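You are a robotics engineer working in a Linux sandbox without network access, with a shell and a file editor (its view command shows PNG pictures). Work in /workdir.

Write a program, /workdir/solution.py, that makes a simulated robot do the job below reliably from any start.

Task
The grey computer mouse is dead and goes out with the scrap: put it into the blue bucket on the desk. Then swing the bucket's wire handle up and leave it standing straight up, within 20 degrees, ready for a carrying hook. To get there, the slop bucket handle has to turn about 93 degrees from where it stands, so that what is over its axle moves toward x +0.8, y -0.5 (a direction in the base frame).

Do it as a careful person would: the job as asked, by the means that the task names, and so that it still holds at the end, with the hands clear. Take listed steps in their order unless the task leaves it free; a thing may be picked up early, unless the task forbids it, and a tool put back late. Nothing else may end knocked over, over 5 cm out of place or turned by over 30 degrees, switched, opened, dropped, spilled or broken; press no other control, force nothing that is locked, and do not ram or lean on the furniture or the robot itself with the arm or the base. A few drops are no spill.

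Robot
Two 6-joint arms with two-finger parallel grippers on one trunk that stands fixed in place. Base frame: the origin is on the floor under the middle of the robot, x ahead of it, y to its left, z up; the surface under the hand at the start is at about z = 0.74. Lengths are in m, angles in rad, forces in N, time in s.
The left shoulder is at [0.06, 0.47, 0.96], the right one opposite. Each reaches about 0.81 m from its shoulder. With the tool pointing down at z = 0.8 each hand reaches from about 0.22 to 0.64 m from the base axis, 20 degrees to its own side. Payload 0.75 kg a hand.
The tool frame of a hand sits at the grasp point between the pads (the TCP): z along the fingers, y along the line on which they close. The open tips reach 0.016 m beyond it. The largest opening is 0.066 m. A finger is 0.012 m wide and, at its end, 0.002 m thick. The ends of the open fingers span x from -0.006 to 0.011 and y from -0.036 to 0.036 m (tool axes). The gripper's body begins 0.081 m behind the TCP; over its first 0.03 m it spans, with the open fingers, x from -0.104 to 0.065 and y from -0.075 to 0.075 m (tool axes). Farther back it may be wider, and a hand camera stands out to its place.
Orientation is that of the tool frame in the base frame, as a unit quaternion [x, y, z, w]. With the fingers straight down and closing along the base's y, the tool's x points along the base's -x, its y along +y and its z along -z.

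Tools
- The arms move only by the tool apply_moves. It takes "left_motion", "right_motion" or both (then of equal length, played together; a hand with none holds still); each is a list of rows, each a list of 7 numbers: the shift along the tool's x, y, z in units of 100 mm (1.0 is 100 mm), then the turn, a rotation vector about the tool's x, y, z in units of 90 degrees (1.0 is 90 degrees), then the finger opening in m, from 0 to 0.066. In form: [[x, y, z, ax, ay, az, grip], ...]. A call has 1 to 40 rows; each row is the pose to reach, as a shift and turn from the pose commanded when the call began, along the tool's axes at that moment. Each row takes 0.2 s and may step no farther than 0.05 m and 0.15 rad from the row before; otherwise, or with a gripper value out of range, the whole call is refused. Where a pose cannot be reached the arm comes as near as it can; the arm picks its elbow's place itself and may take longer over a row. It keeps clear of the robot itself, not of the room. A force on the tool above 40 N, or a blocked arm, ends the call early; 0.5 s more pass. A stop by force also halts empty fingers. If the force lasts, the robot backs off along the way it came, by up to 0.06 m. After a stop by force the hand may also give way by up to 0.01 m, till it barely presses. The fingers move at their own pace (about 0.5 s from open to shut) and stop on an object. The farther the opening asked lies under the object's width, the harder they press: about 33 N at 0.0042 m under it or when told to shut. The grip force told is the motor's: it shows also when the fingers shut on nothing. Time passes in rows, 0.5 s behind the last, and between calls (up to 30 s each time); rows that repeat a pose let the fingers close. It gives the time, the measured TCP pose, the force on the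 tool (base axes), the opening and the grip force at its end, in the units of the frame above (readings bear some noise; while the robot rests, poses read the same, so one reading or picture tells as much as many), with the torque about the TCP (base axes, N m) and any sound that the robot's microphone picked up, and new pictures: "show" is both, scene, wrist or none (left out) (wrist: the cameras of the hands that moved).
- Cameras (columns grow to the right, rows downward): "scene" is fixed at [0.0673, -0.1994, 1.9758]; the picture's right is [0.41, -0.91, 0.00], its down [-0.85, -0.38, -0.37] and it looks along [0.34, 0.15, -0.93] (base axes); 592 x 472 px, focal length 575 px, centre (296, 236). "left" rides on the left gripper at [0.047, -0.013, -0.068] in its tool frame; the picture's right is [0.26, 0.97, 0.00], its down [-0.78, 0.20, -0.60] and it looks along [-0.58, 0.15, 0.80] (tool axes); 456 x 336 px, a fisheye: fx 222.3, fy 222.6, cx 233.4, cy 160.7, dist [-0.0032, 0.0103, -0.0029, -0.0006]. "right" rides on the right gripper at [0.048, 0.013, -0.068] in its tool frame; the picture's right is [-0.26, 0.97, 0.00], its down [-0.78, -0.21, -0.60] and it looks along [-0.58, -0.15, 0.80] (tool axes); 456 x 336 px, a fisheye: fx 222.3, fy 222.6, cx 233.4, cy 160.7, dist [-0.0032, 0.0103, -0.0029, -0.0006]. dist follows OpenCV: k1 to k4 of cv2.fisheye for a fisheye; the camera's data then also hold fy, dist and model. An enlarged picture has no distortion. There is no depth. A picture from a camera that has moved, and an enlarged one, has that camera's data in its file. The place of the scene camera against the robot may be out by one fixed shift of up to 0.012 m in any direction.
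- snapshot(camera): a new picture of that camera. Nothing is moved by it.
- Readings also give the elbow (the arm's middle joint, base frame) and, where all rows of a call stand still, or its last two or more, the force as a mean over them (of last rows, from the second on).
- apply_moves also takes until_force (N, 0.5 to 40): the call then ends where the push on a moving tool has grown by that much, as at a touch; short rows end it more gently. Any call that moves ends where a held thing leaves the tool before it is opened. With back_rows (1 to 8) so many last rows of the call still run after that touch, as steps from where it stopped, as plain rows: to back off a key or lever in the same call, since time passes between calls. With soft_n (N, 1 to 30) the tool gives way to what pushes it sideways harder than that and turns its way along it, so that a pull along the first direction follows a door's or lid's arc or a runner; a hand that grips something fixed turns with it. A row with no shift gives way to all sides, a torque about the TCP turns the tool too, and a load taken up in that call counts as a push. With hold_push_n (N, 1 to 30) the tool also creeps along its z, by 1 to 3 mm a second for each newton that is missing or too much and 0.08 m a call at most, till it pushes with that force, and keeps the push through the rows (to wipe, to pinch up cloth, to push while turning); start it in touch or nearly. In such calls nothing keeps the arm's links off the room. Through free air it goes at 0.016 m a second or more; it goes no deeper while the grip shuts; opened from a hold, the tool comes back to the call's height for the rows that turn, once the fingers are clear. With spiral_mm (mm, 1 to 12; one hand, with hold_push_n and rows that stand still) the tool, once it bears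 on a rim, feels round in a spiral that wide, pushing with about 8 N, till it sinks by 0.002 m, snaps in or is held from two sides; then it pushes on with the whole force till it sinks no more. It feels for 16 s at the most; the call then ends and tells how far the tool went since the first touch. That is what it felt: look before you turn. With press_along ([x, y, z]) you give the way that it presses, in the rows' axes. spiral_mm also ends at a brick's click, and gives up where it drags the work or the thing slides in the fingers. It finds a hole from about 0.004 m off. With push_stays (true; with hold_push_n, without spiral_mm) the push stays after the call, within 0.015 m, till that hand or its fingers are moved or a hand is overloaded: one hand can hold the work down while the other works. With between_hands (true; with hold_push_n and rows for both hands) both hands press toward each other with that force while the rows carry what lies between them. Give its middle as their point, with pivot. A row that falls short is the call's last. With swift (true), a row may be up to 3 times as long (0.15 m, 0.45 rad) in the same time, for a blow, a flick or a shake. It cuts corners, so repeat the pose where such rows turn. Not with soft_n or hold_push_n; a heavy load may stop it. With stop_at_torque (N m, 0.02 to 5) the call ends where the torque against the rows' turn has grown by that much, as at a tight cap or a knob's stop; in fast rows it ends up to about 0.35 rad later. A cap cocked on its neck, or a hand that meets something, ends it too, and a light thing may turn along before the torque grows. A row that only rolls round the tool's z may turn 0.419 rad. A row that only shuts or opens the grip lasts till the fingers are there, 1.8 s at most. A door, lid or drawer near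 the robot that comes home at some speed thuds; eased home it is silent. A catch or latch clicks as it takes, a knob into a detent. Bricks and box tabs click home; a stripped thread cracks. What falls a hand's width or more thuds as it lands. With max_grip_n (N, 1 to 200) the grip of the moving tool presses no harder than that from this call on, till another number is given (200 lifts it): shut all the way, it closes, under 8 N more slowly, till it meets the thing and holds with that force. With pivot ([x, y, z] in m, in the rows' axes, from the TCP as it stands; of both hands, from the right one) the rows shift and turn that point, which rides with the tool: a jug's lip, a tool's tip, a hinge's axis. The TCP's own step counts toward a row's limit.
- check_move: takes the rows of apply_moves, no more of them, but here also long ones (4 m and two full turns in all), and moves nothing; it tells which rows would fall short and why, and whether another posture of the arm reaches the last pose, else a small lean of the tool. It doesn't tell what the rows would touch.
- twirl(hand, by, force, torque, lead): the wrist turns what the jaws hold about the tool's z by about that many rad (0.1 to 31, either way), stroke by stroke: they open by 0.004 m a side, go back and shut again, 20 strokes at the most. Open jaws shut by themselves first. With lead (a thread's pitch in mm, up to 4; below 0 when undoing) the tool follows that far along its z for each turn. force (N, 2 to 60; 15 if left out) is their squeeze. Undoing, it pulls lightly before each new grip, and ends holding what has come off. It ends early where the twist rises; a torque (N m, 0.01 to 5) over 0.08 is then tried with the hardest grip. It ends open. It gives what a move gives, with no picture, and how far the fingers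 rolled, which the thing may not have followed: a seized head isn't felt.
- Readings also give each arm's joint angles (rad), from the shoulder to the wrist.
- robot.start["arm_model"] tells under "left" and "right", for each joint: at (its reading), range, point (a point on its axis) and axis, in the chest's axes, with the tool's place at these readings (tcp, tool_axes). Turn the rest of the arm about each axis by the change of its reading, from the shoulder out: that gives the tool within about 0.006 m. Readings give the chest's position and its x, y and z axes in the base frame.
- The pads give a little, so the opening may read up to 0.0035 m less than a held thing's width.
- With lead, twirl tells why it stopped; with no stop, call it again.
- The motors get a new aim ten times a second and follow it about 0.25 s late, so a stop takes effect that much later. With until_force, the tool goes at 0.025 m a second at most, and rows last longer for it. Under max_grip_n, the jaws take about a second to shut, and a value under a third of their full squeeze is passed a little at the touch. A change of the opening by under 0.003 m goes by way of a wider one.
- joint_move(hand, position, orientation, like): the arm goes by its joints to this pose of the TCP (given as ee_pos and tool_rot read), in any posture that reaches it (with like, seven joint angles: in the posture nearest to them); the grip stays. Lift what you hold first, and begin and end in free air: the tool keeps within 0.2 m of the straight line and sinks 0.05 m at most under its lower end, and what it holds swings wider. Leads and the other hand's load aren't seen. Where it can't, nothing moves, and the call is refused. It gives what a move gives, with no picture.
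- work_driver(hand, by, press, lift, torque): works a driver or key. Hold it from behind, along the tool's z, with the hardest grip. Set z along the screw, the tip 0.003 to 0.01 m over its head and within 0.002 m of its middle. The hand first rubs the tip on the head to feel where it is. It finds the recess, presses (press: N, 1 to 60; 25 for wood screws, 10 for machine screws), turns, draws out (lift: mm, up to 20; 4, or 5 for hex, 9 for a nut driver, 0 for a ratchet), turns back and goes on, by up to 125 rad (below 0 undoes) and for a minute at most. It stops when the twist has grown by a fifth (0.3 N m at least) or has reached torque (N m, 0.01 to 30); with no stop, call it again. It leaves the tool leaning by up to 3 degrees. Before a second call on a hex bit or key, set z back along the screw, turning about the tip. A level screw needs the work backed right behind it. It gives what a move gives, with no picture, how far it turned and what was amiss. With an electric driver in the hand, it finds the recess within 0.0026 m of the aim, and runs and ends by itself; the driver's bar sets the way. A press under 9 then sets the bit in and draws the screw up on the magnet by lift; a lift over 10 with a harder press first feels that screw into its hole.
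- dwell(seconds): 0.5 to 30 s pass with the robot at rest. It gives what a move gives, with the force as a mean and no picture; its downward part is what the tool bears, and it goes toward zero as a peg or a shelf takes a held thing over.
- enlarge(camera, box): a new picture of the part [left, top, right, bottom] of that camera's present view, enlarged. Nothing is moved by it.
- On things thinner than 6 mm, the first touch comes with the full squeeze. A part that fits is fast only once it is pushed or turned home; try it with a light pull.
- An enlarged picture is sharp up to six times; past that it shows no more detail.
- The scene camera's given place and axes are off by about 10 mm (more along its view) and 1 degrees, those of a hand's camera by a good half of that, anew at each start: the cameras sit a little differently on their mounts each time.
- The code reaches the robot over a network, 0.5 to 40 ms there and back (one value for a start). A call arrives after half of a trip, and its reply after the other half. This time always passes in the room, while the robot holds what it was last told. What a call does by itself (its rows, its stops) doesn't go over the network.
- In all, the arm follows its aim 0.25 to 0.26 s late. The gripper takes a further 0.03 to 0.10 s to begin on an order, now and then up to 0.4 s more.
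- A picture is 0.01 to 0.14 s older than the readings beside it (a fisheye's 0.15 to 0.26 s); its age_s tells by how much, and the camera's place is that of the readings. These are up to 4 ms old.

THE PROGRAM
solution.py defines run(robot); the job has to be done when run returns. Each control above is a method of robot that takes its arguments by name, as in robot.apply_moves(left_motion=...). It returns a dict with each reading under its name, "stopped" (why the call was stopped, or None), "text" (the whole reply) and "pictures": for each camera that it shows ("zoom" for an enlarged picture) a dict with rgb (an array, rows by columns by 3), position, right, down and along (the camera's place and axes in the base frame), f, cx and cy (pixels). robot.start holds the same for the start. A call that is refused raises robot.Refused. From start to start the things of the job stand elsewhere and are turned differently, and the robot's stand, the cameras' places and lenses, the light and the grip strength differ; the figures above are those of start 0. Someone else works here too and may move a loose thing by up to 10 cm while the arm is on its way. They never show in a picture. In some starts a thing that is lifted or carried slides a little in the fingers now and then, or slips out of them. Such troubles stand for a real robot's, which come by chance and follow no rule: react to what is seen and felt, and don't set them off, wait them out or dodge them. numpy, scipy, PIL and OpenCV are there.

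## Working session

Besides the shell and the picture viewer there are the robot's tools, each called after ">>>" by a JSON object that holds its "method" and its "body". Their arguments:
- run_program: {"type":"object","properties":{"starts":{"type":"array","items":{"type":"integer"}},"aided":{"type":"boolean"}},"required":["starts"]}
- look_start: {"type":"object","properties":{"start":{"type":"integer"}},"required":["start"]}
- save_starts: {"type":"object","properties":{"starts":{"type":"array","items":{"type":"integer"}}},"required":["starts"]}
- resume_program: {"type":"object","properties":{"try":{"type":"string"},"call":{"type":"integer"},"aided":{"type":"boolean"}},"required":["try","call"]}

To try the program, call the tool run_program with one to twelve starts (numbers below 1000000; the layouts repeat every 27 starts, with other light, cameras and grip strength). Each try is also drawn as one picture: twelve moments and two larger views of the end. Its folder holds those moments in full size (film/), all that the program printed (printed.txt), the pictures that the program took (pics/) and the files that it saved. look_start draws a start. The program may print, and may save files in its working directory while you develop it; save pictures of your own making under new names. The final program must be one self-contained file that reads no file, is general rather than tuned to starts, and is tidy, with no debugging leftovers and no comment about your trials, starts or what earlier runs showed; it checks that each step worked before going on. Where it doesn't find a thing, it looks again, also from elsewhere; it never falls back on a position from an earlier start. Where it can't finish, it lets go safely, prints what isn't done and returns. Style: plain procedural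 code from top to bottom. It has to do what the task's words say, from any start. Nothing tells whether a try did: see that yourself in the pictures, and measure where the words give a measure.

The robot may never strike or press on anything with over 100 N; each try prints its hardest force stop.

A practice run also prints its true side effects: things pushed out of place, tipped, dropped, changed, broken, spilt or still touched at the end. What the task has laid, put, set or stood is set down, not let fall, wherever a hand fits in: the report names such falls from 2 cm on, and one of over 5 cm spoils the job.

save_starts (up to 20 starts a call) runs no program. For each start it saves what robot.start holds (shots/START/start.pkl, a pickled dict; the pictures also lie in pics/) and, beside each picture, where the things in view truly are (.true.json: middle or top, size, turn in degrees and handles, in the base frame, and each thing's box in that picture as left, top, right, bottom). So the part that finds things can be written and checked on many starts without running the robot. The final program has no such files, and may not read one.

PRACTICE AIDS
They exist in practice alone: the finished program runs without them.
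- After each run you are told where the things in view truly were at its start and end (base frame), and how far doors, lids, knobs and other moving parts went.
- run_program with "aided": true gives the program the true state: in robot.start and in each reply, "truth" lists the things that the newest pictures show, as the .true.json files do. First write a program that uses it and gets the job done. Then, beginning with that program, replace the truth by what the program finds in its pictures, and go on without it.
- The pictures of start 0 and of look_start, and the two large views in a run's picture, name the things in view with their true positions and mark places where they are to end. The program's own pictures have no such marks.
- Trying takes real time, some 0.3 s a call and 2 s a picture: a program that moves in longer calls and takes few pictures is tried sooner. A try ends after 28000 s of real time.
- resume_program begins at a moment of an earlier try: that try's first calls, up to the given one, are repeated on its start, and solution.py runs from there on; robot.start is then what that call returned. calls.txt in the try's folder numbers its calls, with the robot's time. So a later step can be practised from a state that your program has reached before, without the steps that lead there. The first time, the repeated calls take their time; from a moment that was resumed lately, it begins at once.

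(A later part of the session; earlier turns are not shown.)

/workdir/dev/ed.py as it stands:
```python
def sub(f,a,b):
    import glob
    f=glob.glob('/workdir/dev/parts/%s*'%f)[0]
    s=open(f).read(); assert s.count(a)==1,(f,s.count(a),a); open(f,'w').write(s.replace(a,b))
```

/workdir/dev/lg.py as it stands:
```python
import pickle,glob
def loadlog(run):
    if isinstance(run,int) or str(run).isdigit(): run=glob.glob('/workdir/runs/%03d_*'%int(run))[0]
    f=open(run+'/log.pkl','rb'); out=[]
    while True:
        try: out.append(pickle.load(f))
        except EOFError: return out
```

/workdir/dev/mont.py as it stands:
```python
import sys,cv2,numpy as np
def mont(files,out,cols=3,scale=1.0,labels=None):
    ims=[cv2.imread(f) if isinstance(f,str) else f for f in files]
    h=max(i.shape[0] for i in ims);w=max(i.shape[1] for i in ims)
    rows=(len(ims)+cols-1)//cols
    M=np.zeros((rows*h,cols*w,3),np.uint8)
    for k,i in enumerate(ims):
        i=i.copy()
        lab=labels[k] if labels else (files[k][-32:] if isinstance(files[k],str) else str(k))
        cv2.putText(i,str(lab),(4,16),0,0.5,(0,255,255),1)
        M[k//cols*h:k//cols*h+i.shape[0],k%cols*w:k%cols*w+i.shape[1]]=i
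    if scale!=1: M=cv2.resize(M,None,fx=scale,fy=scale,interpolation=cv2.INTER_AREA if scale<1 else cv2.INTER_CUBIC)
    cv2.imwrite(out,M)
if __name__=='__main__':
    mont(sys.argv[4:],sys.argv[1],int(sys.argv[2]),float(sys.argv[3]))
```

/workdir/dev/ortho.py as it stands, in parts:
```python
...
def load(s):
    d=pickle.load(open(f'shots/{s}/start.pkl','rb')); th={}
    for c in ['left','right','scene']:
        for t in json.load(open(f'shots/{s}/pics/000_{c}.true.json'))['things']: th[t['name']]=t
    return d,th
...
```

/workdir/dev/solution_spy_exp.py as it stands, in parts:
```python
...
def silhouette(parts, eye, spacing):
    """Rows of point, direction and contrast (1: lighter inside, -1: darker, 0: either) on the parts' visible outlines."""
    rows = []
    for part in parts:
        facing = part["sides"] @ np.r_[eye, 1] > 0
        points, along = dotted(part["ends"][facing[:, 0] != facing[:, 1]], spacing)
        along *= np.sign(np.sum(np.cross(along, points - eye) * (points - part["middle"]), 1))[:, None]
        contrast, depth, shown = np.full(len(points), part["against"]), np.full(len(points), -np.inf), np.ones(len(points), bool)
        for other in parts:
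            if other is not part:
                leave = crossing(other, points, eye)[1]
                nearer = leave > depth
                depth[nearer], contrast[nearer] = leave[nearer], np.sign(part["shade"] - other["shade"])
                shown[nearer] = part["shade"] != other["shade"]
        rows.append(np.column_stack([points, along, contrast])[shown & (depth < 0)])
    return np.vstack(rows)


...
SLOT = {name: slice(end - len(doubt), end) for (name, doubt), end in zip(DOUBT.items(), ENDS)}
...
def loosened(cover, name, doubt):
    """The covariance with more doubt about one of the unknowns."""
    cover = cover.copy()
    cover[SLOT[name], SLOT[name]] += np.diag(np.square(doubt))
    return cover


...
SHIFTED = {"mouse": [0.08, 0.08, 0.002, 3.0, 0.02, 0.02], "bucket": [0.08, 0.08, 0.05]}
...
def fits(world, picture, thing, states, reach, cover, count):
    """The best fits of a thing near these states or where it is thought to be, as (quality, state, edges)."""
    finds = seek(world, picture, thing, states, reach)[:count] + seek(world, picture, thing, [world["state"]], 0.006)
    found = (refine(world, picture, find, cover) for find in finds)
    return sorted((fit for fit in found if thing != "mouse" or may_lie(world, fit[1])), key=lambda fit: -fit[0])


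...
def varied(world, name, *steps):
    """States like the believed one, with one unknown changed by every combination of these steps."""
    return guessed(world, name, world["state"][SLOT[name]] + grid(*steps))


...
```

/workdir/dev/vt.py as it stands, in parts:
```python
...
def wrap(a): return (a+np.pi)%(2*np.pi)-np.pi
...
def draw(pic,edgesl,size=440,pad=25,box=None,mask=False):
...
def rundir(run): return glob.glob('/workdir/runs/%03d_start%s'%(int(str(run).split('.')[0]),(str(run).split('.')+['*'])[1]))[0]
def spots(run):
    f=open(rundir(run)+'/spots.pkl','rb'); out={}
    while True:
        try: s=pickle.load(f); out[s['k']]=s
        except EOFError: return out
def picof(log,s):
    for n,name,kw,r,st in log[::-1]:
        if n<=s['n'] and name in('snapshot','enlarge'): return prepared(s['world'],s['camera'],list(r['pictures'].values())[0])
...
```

```bash
cd /workdir && cat dev/build.sh; cat dev/spy*.py 2>/dev/null | head -80; ls dev; ls runs | tail -12; cat dev/t25.py
```

```text
cd /workdir; cat dev/parts/*.py dev/spy.py > solution.py; python -m pyflakes solution.py 2>/dev/null; python -c "import solution" && wc -l solution.py


import pickle as _pk, sys as _sys, time as _time, copy as _copy
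def wrap(a): return (a+np.pi)%(2*np.pi)-np.pi
class Spy:
    def __init__(s,robot):
        s.r=robot; s.start=robot.start; s.Refused=robot.Refused; s.n=0; s.f=open('log.pkl','wb'); s.t=open('trace.txt','w'); s.s=open('spots.pkl','wb')
        _pk.dump((0,'start',{},robot.start,''),s.f); s.truth={t['name']:t for t in robot.start.get('truth',[])}; s.k=0
    def say(s,*a):
        with np.printoptions(precision=3,suppress=True,linewidth=200): print(*a,file=s.t,flush=True)
    def __getattr__(s,name):
        fn=getattr(s.r,name)
        def call(**kw):
            st=[];f=_sys._getframe(1)
            while f and f.f_code.co_name!='run':
                if f.f_code.co_name not in ('send','drive','w_','scrap_mouse','raise_handle'): st.append(f.f_code.co_name)
                f=f.f_back
            st='>'.join(st[::-1]); s.n+=1
            try: r=fn(**kw)
            except s.Refused as e:
                s.say(s.n,st,'!! REFUSED',e); raise
            for t in r.get('truth',[]) or []: s.truth[t['name']]=t
            _pk.dump((s.n,name,kw,r,st),s.f); s.f.flush()
            h=kw.get('hand') or ('left' if 'left_motion' in kw else 'right' if 'right_motion' in kw else None)
            extra=[l for l in r['text'].split('\n') if not l.startswith(('time_s','left_','right_','chest','left joints allow','right joints allow','stops so far'))]
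            if h: s.say('#%d'%s.n,r['time_s'],st,name if name!='apply_moves' else '',h[0],len(kw.get(h+'_motion',[])),np.array(r[h+'_ee_pos']),'F',np.array(r[h+'_contact_force']).round().astype(int),'w',r[h+'_grip_width'],('!! '+' | '.join(extra)) if extra else '')
            elif name=='dwell' and any('sound' in l.lower() or 'heard' in l.lower() for l in extra): s.say('#%d'%s.n,st,'!!',extra)
            return r
        return call
def _tv(th):
    o={}
    if 'slop bucket' in th: b=th['slop bucket']; o['bucket']=np.r_[b['centre'][:2],np.radians(b['yaw']-90)]
    if 'grey headphones' in th: o['desk']=np.array(th['grey headphones']['centre'][:2])-[0.52,-0.685]
    if 'slop bucket handle' in th: o['handle']=np.radians([90-th['slop bucket handle']['now']])
    if 'grey mouse' in th: m=th['grey mouse']; o['mouse']=np.r_[m['centre'],np.radians(m['yaw']+90),np.radians(m['tilt'])]
    return o
def _est(world,thing):
    if thing=='mouse':
        o,a=frame(world,'mouse'); return np.r_[o+a@[0,-0.0045,0.019],np.arctan2(a[1,0],a[0,0]),np.arccos(min(1,a[2,2]))]
    return world['state'][SLOT[thing+' camera' if thing in HANDS else thing]]
def _wrap(name,after):
    fn=globals()[name]
    def w_(*a,**k):
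        t=_time.process_time(); r=fn(*a,**k); after(r,_time.process_time()-t,*a,**k); return r
    globals()[name]=w_
def _fits(r,t,world,picture,thing,states,reach,cover,count):
    SPY.k+=1; SPY.q=[round(float(f[0]),2) for f in r[:4]]+(['n%d/%d'%(len(r[0][2]['at']),r[0][2]['whole'])] if r else [])
    _pk.dump(dict(k=SPY.k,n=SPY.n,world=_copy.deepcopy({k:v for k,v in world.items() if k!='robot'}),camera=picture['camera'],thing=thing,states=states if len(states)<100 else None,reach=reach,cover=cover,count=count,found=r[:4],truth=dict(SPY.truth)),SPY.s); SPY.s.flush()
def _spot(r,t,world,picture,thing,*a,**k):
    e=_est(world,thing); tv=_tv(SPY.truth).get(thing)
    SPY.say('   s%d'%SPY.k,picture['camera'],thing+('(BACK)' if thing=='mouse' and world['overturned'] else ''),'ok' if r else '?? MISS',SPY.q,e,*(['err',wrap(e-tv)] if tv is not None else []),'%.1fs'%t)
_wrap('fits',_fits); _wrap('spot',_spot)
_wrap('plan_pick',lambda r,t,w:SPY.say('   plan_pick',r[0],'tilt %d side %.1f room %.3f'%(np.degrees(r[1]),r[2],pinch_room(w,*r[:3])),r[3] and r[3][0][:2],'from',_est(w,'mouse')[[0,1,3]]))
_wrap('plan_shove',lambda r,t,w:SPY.say('   plan_shove',r))
_wrap('plan_lift',lambda r,t,w,*a:SPY.say('   plan_lift %.3f'%r[0],r[1],np.degrees(r[2]).round().astype(int),'%.1fs'%t))
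_wrap('plan_entry',lambda r,t,w,*a:SPY.say('   plan_entry','%.3f'%r[0],'pitch %.0f'%np.degrees(np.arcsin(chain(tool_pose(a[0],r[1][-1]),load_of(w,a[0]))[1][2,0])),'%.1fs'%t))
_wrap('route',lambda r,t,w,h,g,m:(r is None or t>1) and SPY.say('   route',h,m,'?? NONE' if r is None else len(r),'%.1fs'%t))
_wrap('travel',lambda r,t,w,h,g:r or SPY.say('   ?? travel failed',h,g))
_wrap('glide',lambda r,t,w,h,*a,**k:r or SPY.say('   ?? glide failed',h))
_wrap('plan_lookout',lambda r,t,w,p:SPY.say('   plan_lookout %.3f'%r[0],r[1],p))
def _drive(r,t,w,h,path,*a):
    e=joints(w,h)-path[-1]; SPY.say('      dq',(e*1000).round().astype(int),'lead',(w[h]['lead']*1000).round().astype(int),'mm',((frame(w,h)[0]-tool_pose(h,path[-1])[0])*1000).round().astype(int),'lev %.2f'%lever(h,path[-1]))
_wrap('drive',_drive)
_run=run
def run(robot):
    global SPY,dbg
    for c in ('scene','left','right'):
        if c not in robot.start['pictures']: robot.start['pictures'][c]=robot.snapshot(camera=c)['pictures'][c]
    SPY=Spy(robot); dbg=SPY.say
    _run(SPY)
ba.py
ba2.py
base.py
bk.py
build.sh
cal.pkl
calib.py
ed.py
errfit.py
feas.py
feas2.py
gr.py
gridv.py
handleset.pkl
lg.py
m1.png
m2.png
m_-10_-6.png
m_-10_6.png
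m_0_-12.png
m_0_0.png
m_10_-6.png
mkcal.py
mkh.py
mkset.py
mont.py
mouseset.pkl
mv.py
o2.py
ortho.py
p1.py
p2.py
p3.py
p4.py
p5.py
p6.py
p7.py
p8.py
p9.py
parts
parts_v1
parts_v2
parts_v3
parts_v4
parts_v5
parts_v6
parts_v7
parts_v8
seat.py
side0.pkl
side1.pkl
sm.sh
solution_spy_exp.py
solution_v7.py
solution_v8.py
spy.py
summ.py
t1.py
t10.py
t11.py
t12.py
t13.py
t14.py
t15.py
t16.py
t17.py
t18.py
t19.py
t2.py
t20.py
t21.py
t22.py
t23.py
t24.py
t25.py
t26.py
t3.py
t4.py
t4p.py
t5.py
t6.py
t7.py
t8.py
t9.py
truecams.pkl
tune_bucket.py
tune_finger.py
tune_mouse.py
v245.png
v252.png
v252b.png
vt.py
x_back.py
x_drag.py
x_flip.py
x_mic.py
039_start264
039_start265
039_start266
040_start252
041_start0
041_start14
041_start2
041_start20
042_start252
043_start252
044_start14
045_start20
src=open('dev/t23.py').read(); exec(src[:src.index("if __name__")])
nan=np.nan; R=turn(1,-0.21)@turn(0,np.pi)
V={'up':UPR,'same':[solid(pts(p)@R.T+[-0.0037,0,0.0387],p['shade'],p['against']) for p in UPR],'nosole':back(0,-12,.0545,.0293)[:-1],'nan':back(0,-12,.0545,.0293,(nan,2,1,3,3,0,nan))}
part=int(sys.argv[1])
items=[(r,k,w,p,t) for r,k,w,p,t in data()] if part==0 else []
D=pickle.load(open('dev/mouseset.pkl','rb'))
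items+=[(s['run'],s['k'],s['world'],s['pic'],s['truth']) for s in D if not s['world']['holder'] and s['truth']['tilt']<90][part::4]
del D
out=[]
for run,k,w,pic,t in items:
    row={}
    for name,parts in V.items():
        MOUSE_PARTS=parts
        f=fits(w,pic,'mouse',mouse_states(w,[0.0]),0.05,loosened(w['cover'],'mouse',SHIFTED['mouse']),4)
        row[name]=max([0]+[x[0] for x in f])
    out.append((run,k,pic['camera'],t['tilt'],np.linalg.norm(frame(w,'mouse')[0][:2]-t['centre'][:2]),row))
pickle.dump(out,open('dev/side%d.pkl'%part,'wb'))
```

```bash
cd /workdir && head -60 runs/044_*/printed.txt | cut -c1-200
```

```text
Not done: put the mouse into the bucket and stand the handle up (the mouse would not go into the bucket).
```

```bash
cd /workdir && grep -v "dq \[" runs/044_*/trace.txt | head -70 | cut -c1-260; cat dev/t23.py
```

```text
   s1 scene desk ok [0.59, 0.59, 0.26, 0.23, 'n250/339'] [-0.014  0.197] err [-0.014 -0.003] 0.3s
   s2 scene bucket ok [0.65, 0.65, 0.65, 0.04, 'n117/117'] [ 0.427  0.256 -0.   ] err [-0.014 -0.01   0.89 ] 0.2s
   s3 scene bucket ok [0.73, 0.73, 0.73, 0.73, 'n117/117'] [ 0.427  0.254 -0.   ] err [-0.014 -0.012  0.89 ] 0.2s
   s4 scene handle ok [0.73, 0.73, 'n69/123'] [-0.073] err [-0.021] 0.1s
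   s9 scene mouse ?? MISS [0.25, 0.23, 0.21, 0.21, 'n209/228'] [0.415 0.192 0.761 3.14  0.001] err [-0.055  0.398 -0.001  1.848 -2.931] 0.4s
   s14 scene mouse(BACK) ok [0.66, 0.66, 0.49, 0.37, 'n143/143'] [ 0.442 -0.215  0.761 -1.855  0.002] err [-0.028 -0.009 -0.001  3.137 -2.93 ] 0.4s
   plan_pick right tilt 35 side -0.6 room 0.034 [ 0.431 -0.045] from [ 0.442 -0.215 -1.855]
#15 86.8 move_mouse>pick>approach>travel>follow  r 24 [ 0.423 -0.305  0.835] F [-11  -1   5] w 0.0661 
   s15 scene bucket ok [0.82, 0.82, 0.82, 0.82, 'n117/117'] [ 0.426  0.256 -0.904] err [-0.015 -0.01  -0.014] 0.2s
   s16 scene mouse(BACK) ok [0.66, 0.66, 'n143/143'] [ 0.439 -0.214  0.761 -1.853  0.004] err [-0.031 -0.008 -0.001  3.138 -2.929] 0.1s
   s17 right right ok [0.69, 0.69, 0.68, 0.68, 'n178/272'] [-0.004  0.002 -0.007 -0.003  0.001  0.004] 1.3s
   s18 right bucket ok [0.46, 0.46, 'n87/166'] [ 0.423  0.263 -0.904] err [-0.018 -0.003 -0.014] 0.1s
   s21 right mouse ?? MISS [0.24, 0.15, 0.14, 0.14, 'n175/175'] [ 0.438 -0.209  0.761 -1.853  0.003] err [-0.032 -0.003 -0.001  3.138 -2.929] 0.4s
   s22 right mouse ?? MISS [0.21, 0.19, 0.16, 0.16, 'n191/210'] [ 0.438 -0.209  0.761 -1.853  0.003] err [-0.032 -0.003 -0.001  3.138 -2.929] 4.2s
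#24 99.3 move_mouse>pick>back_off><genexpr>>glide  r 4 [ 0.425 -0.305  0.835] F [-12  -3   4] w 0.0661 
   s23 scene bucket ok [0.82, 0.82, 0.82, 0.06, 'n117/117'] [ 0.423  0.262 -0.904] err [-0.018 -0.004 -0.014] 0.2s
#27 105.6 survey>park>travel>follow  r 22 [ 0.23  -0.466  1.044] F [ 3 -2 -8] w 0.0661 
   s24 scene bucket ok [0.88, 0.88, 0.88, 0.88, 'n117/117'] [ 0.423  0.262 -0.904] err [-0.018 -0.004 -0.014] 0.2s
   s25 scene handle ok [0.72, 0.72, 'n69/123'] [-0.078] err [-0.025] 0.1s
   s30 scene mouse(BACK) ok [0.71, 0.71, 0.51, 0.35, 'n143/143'] [ 0.436 -0.208  0.761 -1.852  0.003] err [-0.034 -0.002 -0.001  3.139 -2.929] 0.4s
   plan_pick right tilt 35 side -0.6 room 0.033 [ 0.433 -0.02 ] from [ 0.436 -0.208 -1.852]
#34 121.8 move_mouse>pick>approach>travel>follow  r 24 [ 0.414 -0.287  0.837] F [-8 -1  7] w 0.0661 
   s31 scene bucket ok [0.83, 0.83, 0.83, 0.83, 'n117/117'] [ 0.422  0.263 -0.906] err [-0.019 -0.003 -0.016] 0.2s
   s32 scene mouse(BACK) ok [0.7, 0.7, 'n143/143'] [ 0.435 -0.207  0.761 -1.852  0.004] err [-0.035 -0.001 -0.001  3.14  -2.928] 0.1s
   s33 right bucket ok [0.45, 0.45, 'n91/166'] [ 0.421  0.264 -0.906] err [-0.02  -0.002 -0.016] 0.1s
   s36 right mouse(BACK) ?? MISS [0.18, 0.16, 0.16, 0.16, 'n167/167'] [ 0.435 -0.207  0.761 -1.852  0.004] err [-0.035 -0.001 -0.001  3.14  -2.928] 0.4s
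   s37 right mouse(BACK) ?? MISS [0.31, 0.27, 0.24, 0.23, 'n154/154'] [ 0.435 -0.207  0.761 -1.852  0.004] err [-0.035 -0.001 -0.001  3.14  -2.928] 3.9s
#43 132.7 move_mouse>pick>back_off><genexpr>>glide  r 4 [ 0.415 -0.289  0.836] F [-6  0  4] w 0.0661 
   s38 scene bucket ok [0.83, 0.83, 0.83, 0.1, 'n117/117'] [ 0.421  0.263 -0.906] err [-0.02  -0.003 -0.016] 0.2s
#46 139.1 survey>park>travel>follow  r 23 [ 0.229 -0.464  1.044] F [ 3  2 -8] w 0.0661 
   s39 scene bucket ok [0.89, 0.89, 0.89, 0.89, 'n117/117'] [ 0.421  0.263 -0.906] err [-0.02  -0.003 -0.016] 0.2s
   s40 scene handle ok [0.72, 0.72, 'n69/123'] [-0.082] err [-0.03] 0.1s
   s45 scene mouse(BACK) ok [0.73, 0.73, 0.5, 0.36, 'n143/143'] [ 0.434 -0.206  0.761 -1.852  0.002] err [-0.036 -0.    -0.001  3.14  -2.93 ] 0.4s
   plan_pick right tilt 35 side -0.9 room 0.032 [ 0.439 -0.055] from [ 0.434 -0.206 -1.852]
#53 155.3 move_mouse>pick>approach>travel>follow  r 24 [ 0.411 -0.286  0.834] F [-7 -1  6] w 0.0661 
   s46 scene bucket ok [0.83, 0.83, 0.83, 0.83, 'n117/117'] [ 0.421  0.264 -0.906] err [-0.02  -0.002 -0.016] 0.2s
   s47 scene mouse(BACK) ok [0.71, 0.71, 'n143/143'] [ 0.433 -0.205  0.761 -1.852  0.004] err [-0.037  0.001 -0.001  3.14  -2.929] 0.1s
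   s48 right bucket ok [0.43, 0.43, 'n92/167'] [ 0.42   0.264 -0.906] err [-0.021 -0.002 -0.016] 0.1s
   s51 right mouse(BACK) ?? MISS [0.22, 0.21, 0.19, 0.17, 'n167/174'] [ 0.433 -0.205  0.761 -1.852  0.004] err [-0.037  0.001 -0.001  3.14  -2.929] 0.4s
   s52 right mouse(BACK) ?? MISS [0.29, 0.29, 0.24, 0.23, 'n157/157'] [ 0.433 -0.205  0.761 -1.852  0.004] err [-0.037  0.001 -0.001  3.14  -2.929] 4.2s
#62 166.6 move_mouse>pick>back_off><genexpr>>glide  r 4 [ 0.413 -0.288  0.834] F [-11   0   3] w 0.0661 
   s53 scene bucket ok [0.84, 0.84, 0.84, 0.09, 'n117/117'] [ 0.42   0.264 -0.906] err [-0.021 -0.002 -0.016] 0.2s
#65 173.0 survey>park>travel>follow  r 23 [ 0.231 -0.463  1.044] F [ 4  2 -8] w 0.0661 
   s54 scene bucket ok [0.89, 0.89, 0.89, 0.89, 'n117/117'] [ 0.42   0.264 -0.906] err [-0.021 -0.002 -0.016] 0.2s
   s55 scene handle ok [0.72, 0.72, 'n69/123'] [-0.085] err [-0.032] 0.1s
   s60 scene mouse(BACK) ok [0.73, 0.73, 0.49, 0.36, 'n143/143'] [ 0.432 -0.205  0.761 -1.851  0.002] err [-0.038  0.001 -0.001  3.14  -2.93 ] 0.4s
   plan_pick right tilt 35 side -1.0 room 0.032 [ 0.418 -0.029] from [ 0.432 -0.205 -1.851]
#72 189.3 move_mouse>pick>approach>travel>follow  r 25 [ 0.411 -0.285  0.834] F [-11  -2   6] w 0.0661 
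   s61 scene bucket ok [0.84, 0.84, 0.84, 0.84, 'n117/117'] [ 0.419  0.264 -0.906] err [-0.022 -0.002 -0.016] 0.2s
   s62 scene mouse(BACK) ok [0.72, 0.72, 'n143/143'] [ 0.432 -0.204  0.761 -1.851  0.004] err [-0.038  0.002 -0.001  3.14  -2.929] 0.1s
   s63 right bucket ok [0.45, 0.45, 'n91/167'] [ 0.419  0.264 -0.906] err [-0.022 -0.002 -0.016] 0.1s
   s66 right mouse(BACK) ?? MISS [0.21, 0.19, 0.19, 0.17, 'n200/200'] [ 0.432 -0.204  0.761 -1.851  0.004] err [-0.038  0.002 -0.001  3.14  -2.929] 0.4s
   s67 right mouse(BACK) ?? MISS [0.31, 0.28, 0.27, 0.24, 'n157/157'] [ 0.432 -0.204  0.761 -1.851  0.004] err [-0.038  0.002 -0.001  3.14  -2.929] 4.0s
#81 200.5 move_mouse>pick>back_off><genexpr>>glide  r 4 [ 0.413 -0.285  0.834] F [-4 -1  5] w 0.0661 
   s68 scene bucket ok [0.84, 0.84, 0.84, 0.09, 'n117/117'] [ 0.419  0.264 -0.906] err [-0.022 -0.002 -0.016] 0.2s
#84 206.9 survey>park>travel>follow  r 23 [ 0.231 -0.462  1.042] F [ 3  0 -8] w 0.0661 
   s69 scene bucket ok [0.89, 0.89, 0.89, 0.89, 'n117/117'] [ 0.419  0.264 -0.906] err [-0.022 -0.002 -0.016] 0.2s
   s70 scene handle ok [0.71, 0.71, 'n69/123'] [-0.087] err [-0.035] 0.1s
   s75 scene mouse(BACK) ok [0.74, 0.74, 0.5, 0.37, 'n143/143'] [ 0.431 -0.204  0.761 -1.851  0.002] err [-0.039  0.002 -0.001  3.141 -2.93 ] 0.4s
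   plan_pick right tilt 35 side -0.4 room 0.032 [ 0.435 -0.068] from [ 0.431 -0.204 -1.851]
#91 222.8 move_mouse>pick>approach>travel>follow  r 24 [ 0.408 -0.284  0.834] F [-11  -2   5] w 0.0661 
   s76 scene bucket ok [0.84, 0.84, 0.84, 0.84, 'n117/117'] [ 0.418  0.265 -0.906] err [-0.023 -0.001 -0.016] 0.2s
   s77 scene mouse(BACK) ok [0.72, 0.72, 'n143/143'] [ 0.43  -0.203  0.761 -1.851  0.004] err [-0.04   0.003 -0.001  3.141 -2.929] 0.1s
   s78 right bucket ok [0.47, 0.47, 'n93/167'] [ 0.418  0.265 -0.906] err [-0.023 -0.001 -0.016] 0.1s
   s81 right mouse(BACK) ?? MISS [0.19, 0.19, 0.18, 0.18, 'n201/202'] [ 0.431 -0.204  0.761 -1.851  0.004] err [-0.039  0.002 -0.001  3.141 -2.929] 0.4s
   s82 right mouse(BACK) ?? MISS [0.3, 0.27, 0.22, 0.21, 'n157/157'] [ 0.431 -0.204  0.761 -1.851  0.004] err [-0.039  0.002 -0.001  3.141 -2.929] 4.0s
#100 233.8 move_mouse>pick>back_off><genexpr>>glide  r 4 [ 0.411 -0.284  0.834] F [-8 -1  6] w 0.0661 
   s83 scene bucket ok [0.84, 0.84, 0.84, 0.1, 'n117/117'] [ 0.418  0.265 -0.906] err [-0.023 -0.001 -0.016] 0.2s
#103 240.2 survey>park>travel>follow  r 23 [ 0.233 -0.461  1.041] F [ 2  2 -8] w 0.0661 
   s84 scene bucket ok [0.89, 0.89, 0.89, 0.89, 'n117/117'] [ 0.418  0.265 -0.906] err [-0.023 -0.001 -0.016] 0.2s
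exec(open('dev/vt.py').read())
import warnings; warnings.simplefilter('ignore')
UPR=MOUSE_PARTS
def pts(p): return np.unique(p['ends'].reshape(-1,3),axis=0)
def back(roll=-10.4,pitch=-6,a=0.0545,b=0.0293,sh=(0,2,1,3,3,0,2)):
    s=ring(a,b,0.0,20,(-0.003,0.0))
    P=[np.vstack([ring(0.0582,0.0313,0.0055,20,(-.003,0)),s])]+[pts(p) for p in UPR[1:]]+[np.vstack([s-0.0001*UP,s-0.0003*UP])]
    R=turn(0,np.radians(roll))@turn(1,np.radians(pitch))@turn(0,np.pi)
    P=[p@R.T for p in P]; low=min(p[:,2].min() for p in P); off=np.r_[(PINCH-R@PINCH)[:2],-low]
    back.info=off,R@PINCH+off
    return [solid(p+off,s,g) for p,s,g in zip(P,sh,[0,0,0,0,0,-1,0])]
def data():
    out=[]
    for run in ('40','41.14','41.20'):
        S=spots(run); L=loadlog(rundir(run)); seen=set()
        for k,s in S.items():
            t=s['truth'].get('grey mouse')
            if s['thing']=='mouse' and t and t['tilt']>150 and s['n'] not in seen:
                seen.add(s['n']); out.append((run,k,s['world'],picof(L,s),t))
    return out
if __name__=='__main__':
    D=data()
    for roll,pitch in ((-10.4,-6),(10.4,-6),(-10.4,6),(0,-12),(0,0)):
        MOUSE_PARTS=back(roll,pitch); ims=[]; lab=[]; print(roll,pitch,back.info)
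        for run,k,w,pic,t in D:
            f=fits(w,pic,'mouse',mouse_states(w,[0.0]),0.05,loosened(w['cover'],'mouse',SHIFTED['mouse']),4)
            dy=[np.degrees(wrap(x[1][SLOT['mouse']][3]-np.radians(t['yaw']-90))) for x in f]
            print('  %.2f/%.2f(%d)'%(max([0]+[x[0] for x,d in zip(f,dy) if abs(d)<20]),max([0]+[x[0] for x,d in zip(f,dy) if abs(d)>20]),dy[0]),end='')
            ims.append(draw(pic,[f[0][2]],size=420)); lab.append('%s %d %.2f'%(run,k,f[0][0]))
        print(); mont(ims,'dev/m_%d_%d.png'%(roll,pitch),4,1,lab)
```

```bash
cd /workdir && cat > dev/t27.py <<'EOF'
exec(open('dev/vt.py').read())
import warnings; warnings.simplefilter('ignore')
def data(runs=('40','41.14','41.20','42','44','45'),most=8):
    out=[]
    for run in runs:
        S=spots(run); L=loadlog(rundir(run)); seen=set(); c=0
        for k,s in S.items():
            t=s['truth'].get('grey mouse')
            if s['thing']=='mouse' and t and t['tilt']>150 and s['n'] not in seen and s['camera']!='scene' and not s['world']['holder'] and c<most:
                seen.add(s['n']); c+=1; s['world']['overturned']=True; out.append((run,k,s['world'],picof(L,s),t))
    return out
if __name__=='__main__':
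    D=data(); pickle.dump(D,open('dev/backset.pkl','wb')); print(len(D))
    ims=[];lab=[]
    for run,k,w,pic,t in D:
        loose=loosened(w['cover'],'mouse',SHIFTED['mouse'])
        f=fits(w,pic,'mouse',[w['state']],0.05,loose,1)
        g=fits(w,pic,'mouse',varied(w,'mouse',[0,-.02,.02],[0,-.02,.02],[0],[0,-.15,.15],[0],[0]),0.03,loose,6)
        dy=lambda x: np.degrees(wrap(x[1][SLOT['mouse']][3]-np.radians(t['yaw']-90)))
        print(run,k,' '.join('%.2f(%d)'%(x[0],dy(x)) for x in f),'|',' '.join('%.2f(%d)'%(x[0],dy(x)) for x in g))
        h,wd=pic['rgb'].shape[:2]
        ims.append(draw(pic,[g[0][2]],size=400,box=(wd/2,h/2,h/2))); lab.append('%s %d %.2f'%(run,k,g[0][0]))
    mont(ims[::2],'dev/m1.png',4,1,lab[::2])
EOF
time python dev/t27.py
```

```text
31
40 8 0.48(11) 0.23(15) | 0.48(11) 0.48(11) 0.48(11) 0.48(11) 0.48(11) 0.48(11) 0.23(15)
40 14 0.45(3) 0.33(21) | 0.60(0) 0.58(0) 0.47(2) 0.43(4) 0.39(7) 0.33(21) 0.32(14)
40 15 0.42(23) 0.24(15) | 0.42(23) 0.29(18) 0.29(10) 0.29(1) 0.27(18) 0.27(18) 0.24(19)
41.14 17 0.14(95) 0.11(100) | 0.23(111) 0.22(112) 0.22(112) 0.21(112) 0.21(112) 0.16(93) 0.11(100)
41.14 18 0.17(94) 0.14(112) | 0.26(112) 0.26(112) 0.24(114) 0.23(115) 0.23(102) 0.21(102) 0.14(112)
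41.20 18 0.20(-139) 0.10(-141) | 0.27(-158) 0.22(-128) 0.21(-127) 0.20(-143) 0.20(-139) 0.19(-154) 0.19(-140)
41.20 19 0.22(-141) 0.10(-117) | 0.29(-132) 0.26(-158) 0.24(-160) 0.24(-141) 0.22(-141) 0.15(-126) 0.11(-107)
42 14 0.41(1) 0.13(-7) | 0.41(1) 0.31(-1) 0.18(7) 0.16(6) 0.16(5) 0.16(1) 0.15(5)
42 17 0.46(0) 0.46(0) | 0.46(0) 0.20(7) 0.17(6) 0.17(-3) 0.16(-1) 0.16(0) 0.08(-7)
42 20 0.40(0) 0.40(0) | 0.42(0) 0.40(0) 0.31(-12) 0.29(-13) 0.28(7) 0.23(-27) 0.18(-4)
42 34 0.47(0) 0.47(0) | 0.47(0) 0.17(9) 0.17(5) 0.16(7) 0.16(0) 0.15(9) 0.15(9)
42 37 0.44(0) 0.44(0) | 0.46(0) 0.45(0) 0.44(0) 0.44(0) 0.33(3) 0.29(6) 0.24(8)
42 40 0.46(0) 0.46(0) | 0.47(0) 0.47(1) 0.46(0) 0.46(0) 0.41(3) 0.33(-2) 0.24(11)
42 43 0.60(0) 0.60(0) | 0.60(0) 0.60(0) 0.59(0) 0.55(1) 0.55(1) 0.54(0) 0.53(1)
42 56 0.60(0) 0.60(0) | 0.60(0) 0.60(0) 0.60(1) 0.59(0) 0.59(0) 0.59(1) 0.58(0)
44 19 0.21(-7) 0.10(0) | 0.36(3) 0.35(3) 0.23(-9) 0.18(-8) 0.18(0) 0.18(5) 0.10(0)
44 34 0.20(-10) 0.07(-4) | 0.41(2) 0.41(2) 0.35(0) 0.19(-6) 0.16(-8) 0.15(-13) 0.07(-4)
44 49 0.15(-9) 0.11(0) | 0.41(1) 0.41(1) 0.40(2) 0.19(-8) 0.16(7) 0.15(0) 0.11(0)
44 64 0.19(-9) 0.11(1) | 0.38(3) 0.28(-13) 0.27(3) 0.21(-6) 0.20(-7) 0.12(-11) 0.11(1)
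44 79 0.21(-6) 0.09(6) | 0.39(3) 0.38(2) 0.27(-13) 0.27(2) 0.21(-6) 0.16(-13) 0.09(6)
44 94 0.20(-9) 0.13(5) | 0.37(3) 0.21(12) 0.20(-2) 0.16(-1) 0.15(-8) 0.13(5) 0.13(-12)
44 109 0.17(-10) 0.13(-6) | 0.34(3) 0.34(4) 0.26(3) 0.14(-13) 0.13(-7) 0.13(-6) 0.13(3)
44 124 0.18(-8) 0.10(6) | 0.34(3) 0.34(3) 0.25(3) 0.24(-13) 0.15(-16) 0.12(-12) 0.10(6)
45 20 0.42(1) 0.17(-11) | 0.51(1) 0.51(1) 0.50(1) 0.50(1) 0.37(17) 0.35(19) 0.17(-11)
45 27 0.22(24) 0.22(11) | 0.25(34) 0.25(32) 0.22(28) 0.22(24) 0.22(21) 0.21(27) 0.18(10)
45 43 0.21(-4) 0.19(0) | 0.27(11) 0.25(-11) 0.22(-3) 0.19(0) 0.19(-3) 0.19(3) 0.15(-18)
45 59 0.20(-3) 0.19(-1) | 0.23(-9) 0.23(-2) 0.21(-10) 0.20(-11) 0.20(-2) 0.19(-1) 0.17(-15)
45 66 0.17(88) 0.12(65) | 0.19(66) 0.17(96) 0.15(66) 0.12(72) 0.12(65) 0.10(68) 0.09(81)
45 82 0.18(-4) 0.18(0) | 0.28(-14) 0.22(-10) 0.22(-10) 0.21(-2) 0.20(-3) 0.19(-1) 0.18(0)
45 98 0.20(-9) 0.16(-4) | 0.25(13) 0.21(-1) 0.20(3) 0.20(1) 0.20(2) 0.19(-12) 0.16(-4)
45 114 0.18(-6) 0.17(-5) | 0.23(-1) 0.22(9) 0.22(9) 0.21(-18) 0.20(-2) 0.18(0) 0.18(-6)
real	0m23.617s
user	0m40.059s
sys	0m0.431s
```

View /workdir/dev/m1.png

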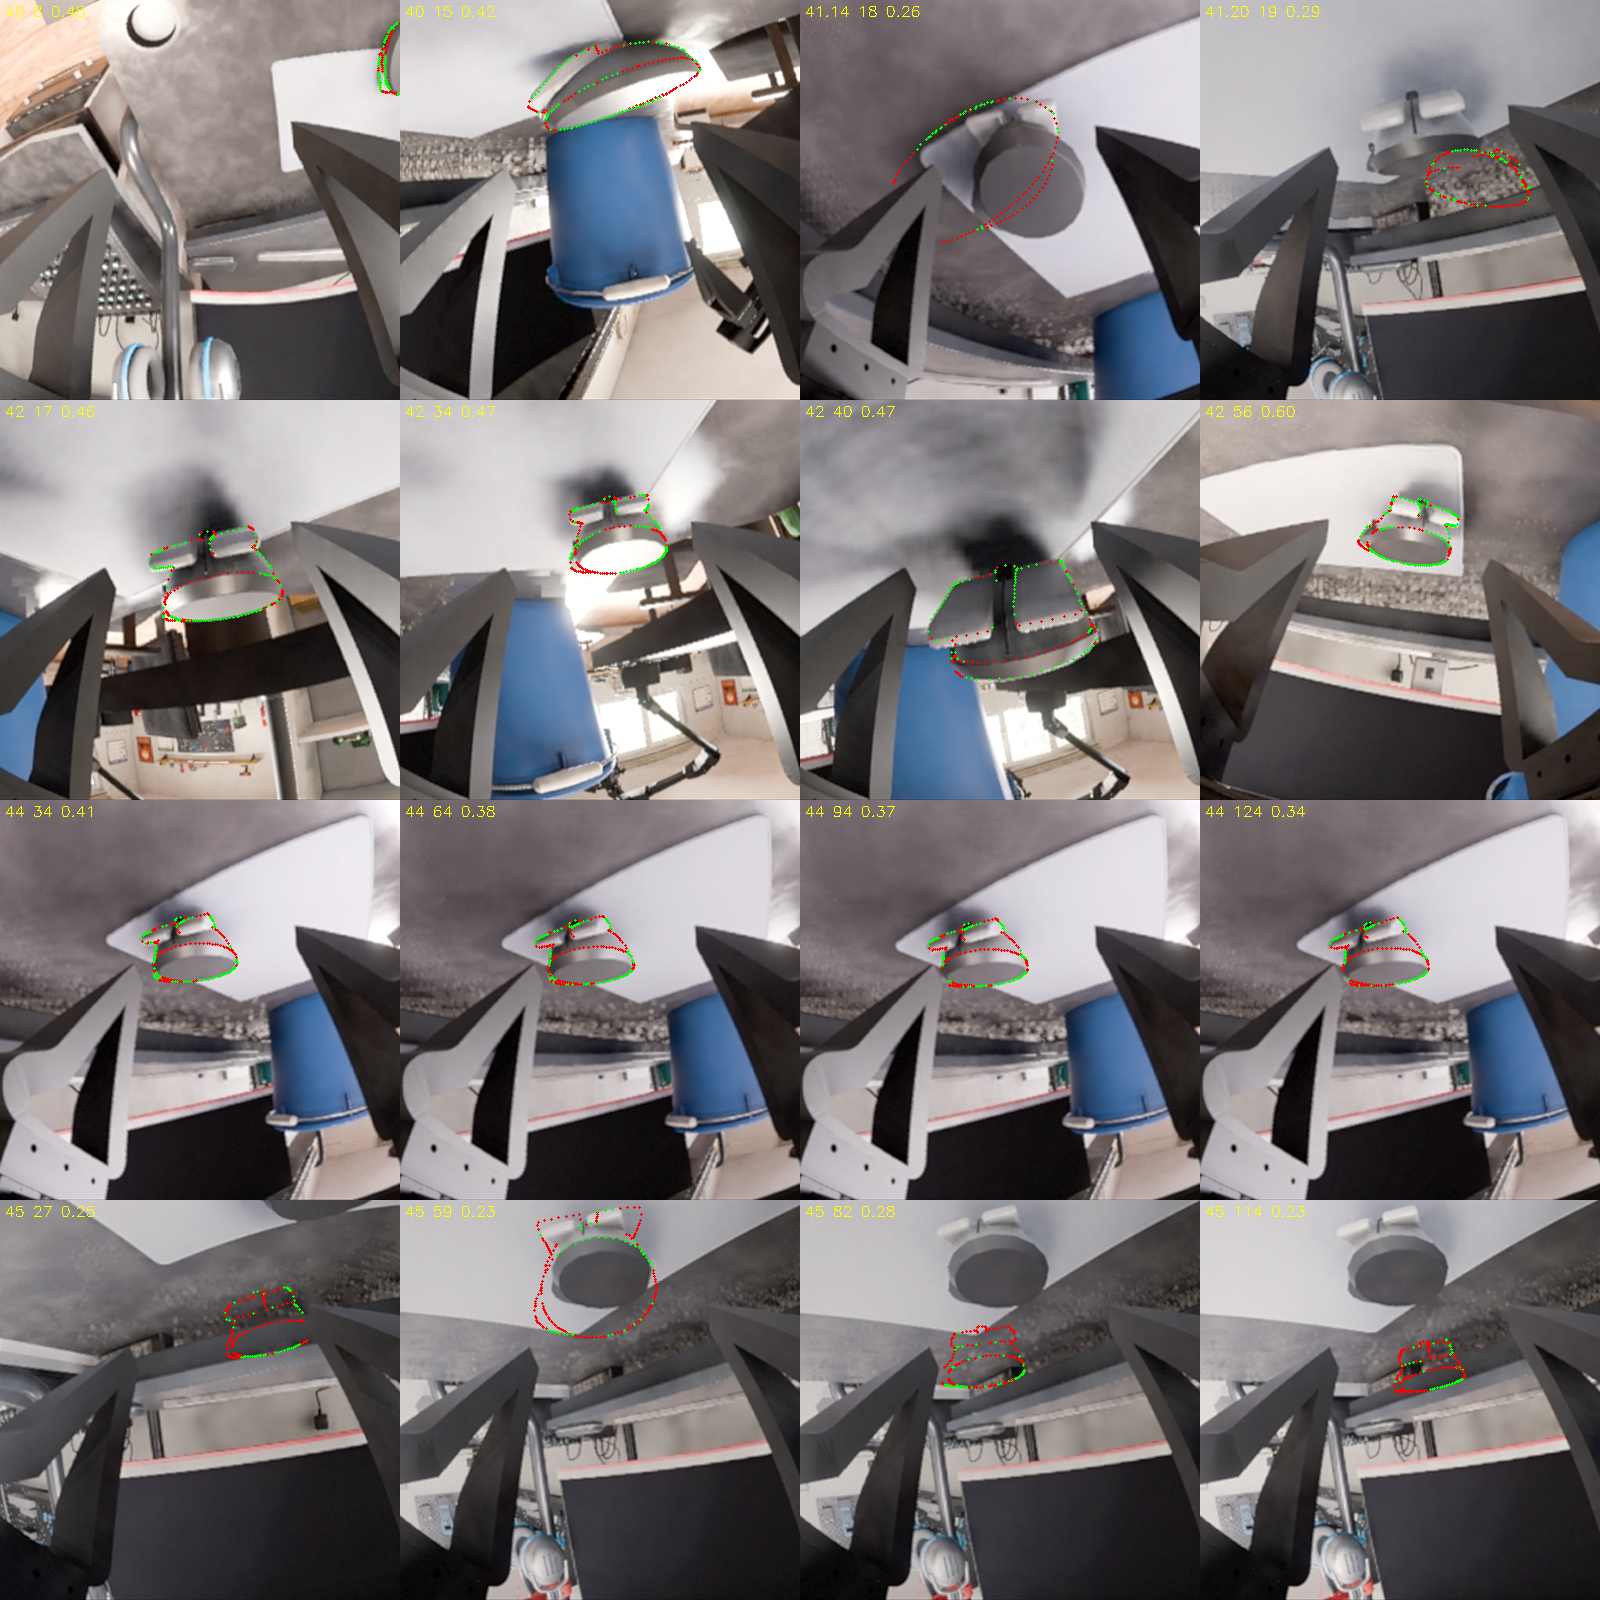

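```bash
cd /workdir && python - <<'EOF'
exec(open('dev/ed.py').read())
sub('22','np.sign(part["shade"] - other["shade"])','np.sign(int(part["shade"] - other["shade"]))')
EOF
cat > dev/t28.py <<'EOF'
exec(open('dev/vt.py').read())
import warnings; warnings.simplefilter('ignore')
D=pickle.load(open('dev/backset.pkl','rb'))
ims=[];lab=[]
for run,k,w,pic,t in D:
    if (run,k) in (('40',14),('40',15),('41.14',18),('42',17),('42',20),('42',37),('42',43),('44',34),('45',59)):
        loose=loosened(w['cover'],'mouse',SHIFTED['mouse'])
        g=fits(w,pic,'mouse',varied(w,'mouse',[0,-.02,.02],[0,-.02,.02],[0],[0,-.15,.15],[0],[0]),0.03,loose,6)
        at=g[0][2]['at']; c=(at.max(0)+at.min(0))/2; h=(at.max(0)-at.min(0)).max()/2+15
        ims.append(draw(pic,[dict(at=np.zeros((1,2)))],size=520,box=(*c,h))); lab.append('%s %d tilt %.0f'%(run,k,t['tilt']))
        print(run,k,t)
mont(ims,'dev/m1.png',3,1,lab)
EOF
python dev/t28.py | cut -c1-260
```

```text
40 14 {'name': 'grey mouse', 'centre': [0.342, -0.165, 0.762], 'size': [0.073, 0.12, 0.038], 'yaw': 70.0, 'tilt': 168, 'foot_top_z': [0.73, 0.793]}
40 15 {'name': 'grey mouse', 'centre': [0.342, -0.165, 0.762], 'size': [0.073, 0.12, 0.038], 'yaw': 70.0, 'tilt': 168, 'foot_top_z': [0.73, 0.793]}
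41.14 18 {'name': 'grey mouse', 'centre': [0.47, -0.206, 0.762], 'size': [0.073, 0.12, 0.038], 'yaw': -16.0, 'tilt': 168, 'foot_top_z': [0.73, 0.793]}
42 17 {'name': 'grey mouse', 'centre': [0.342, -0.165, 0.762], 'size': [0.073, 0.12, 0.038], 'yaw': 70.0, 'tilt': 168, 'foot_top_z': [0.73, 0.793]}
42 20 {'name': 'grey mouse', 'centre': [0.342, -0.165, 0.762], 'size': [0.073, 0.12, 0.038], 'yaw': 70.0, 'tilt': 168, 'foot_top_z': [0.73, 0.793]}
42 37 {'name': 'grey mouse', 'centre': [0.352, -0.176, 0.762], 'size': [0.073, 0.12, 0.038], 'yaw': 28.0, 'tilt': 168, 'foot_top_z': [0.73, 0.793]}
42 43 {'name': 'grey mouse', 'centre': [0.404, -0.121, 0.762], 'size': [0.073, 0.12, 0.038], 'yaw': -112.0, 'tilt': 168, 'foot_top_z': [0.73, 0.793]}
44 34 {'name': 'grey mouse', 'centre': [0.47, -0.206, 0.762], 'size': [0.073, 0.12, 0.038], 'yaw': -16.0, 'tilt': 168, 'foot_top_z': [0.73, 0.793]}
45 59 {'name': 'grey mouse', 'centre': [0.441, -0.207, 0.762], 'size': [0.073, 0.12, 0.038], 'yaw': -127.0, 'tilt': 168, 'foot_top_z': [0.73, 0.793]}
```

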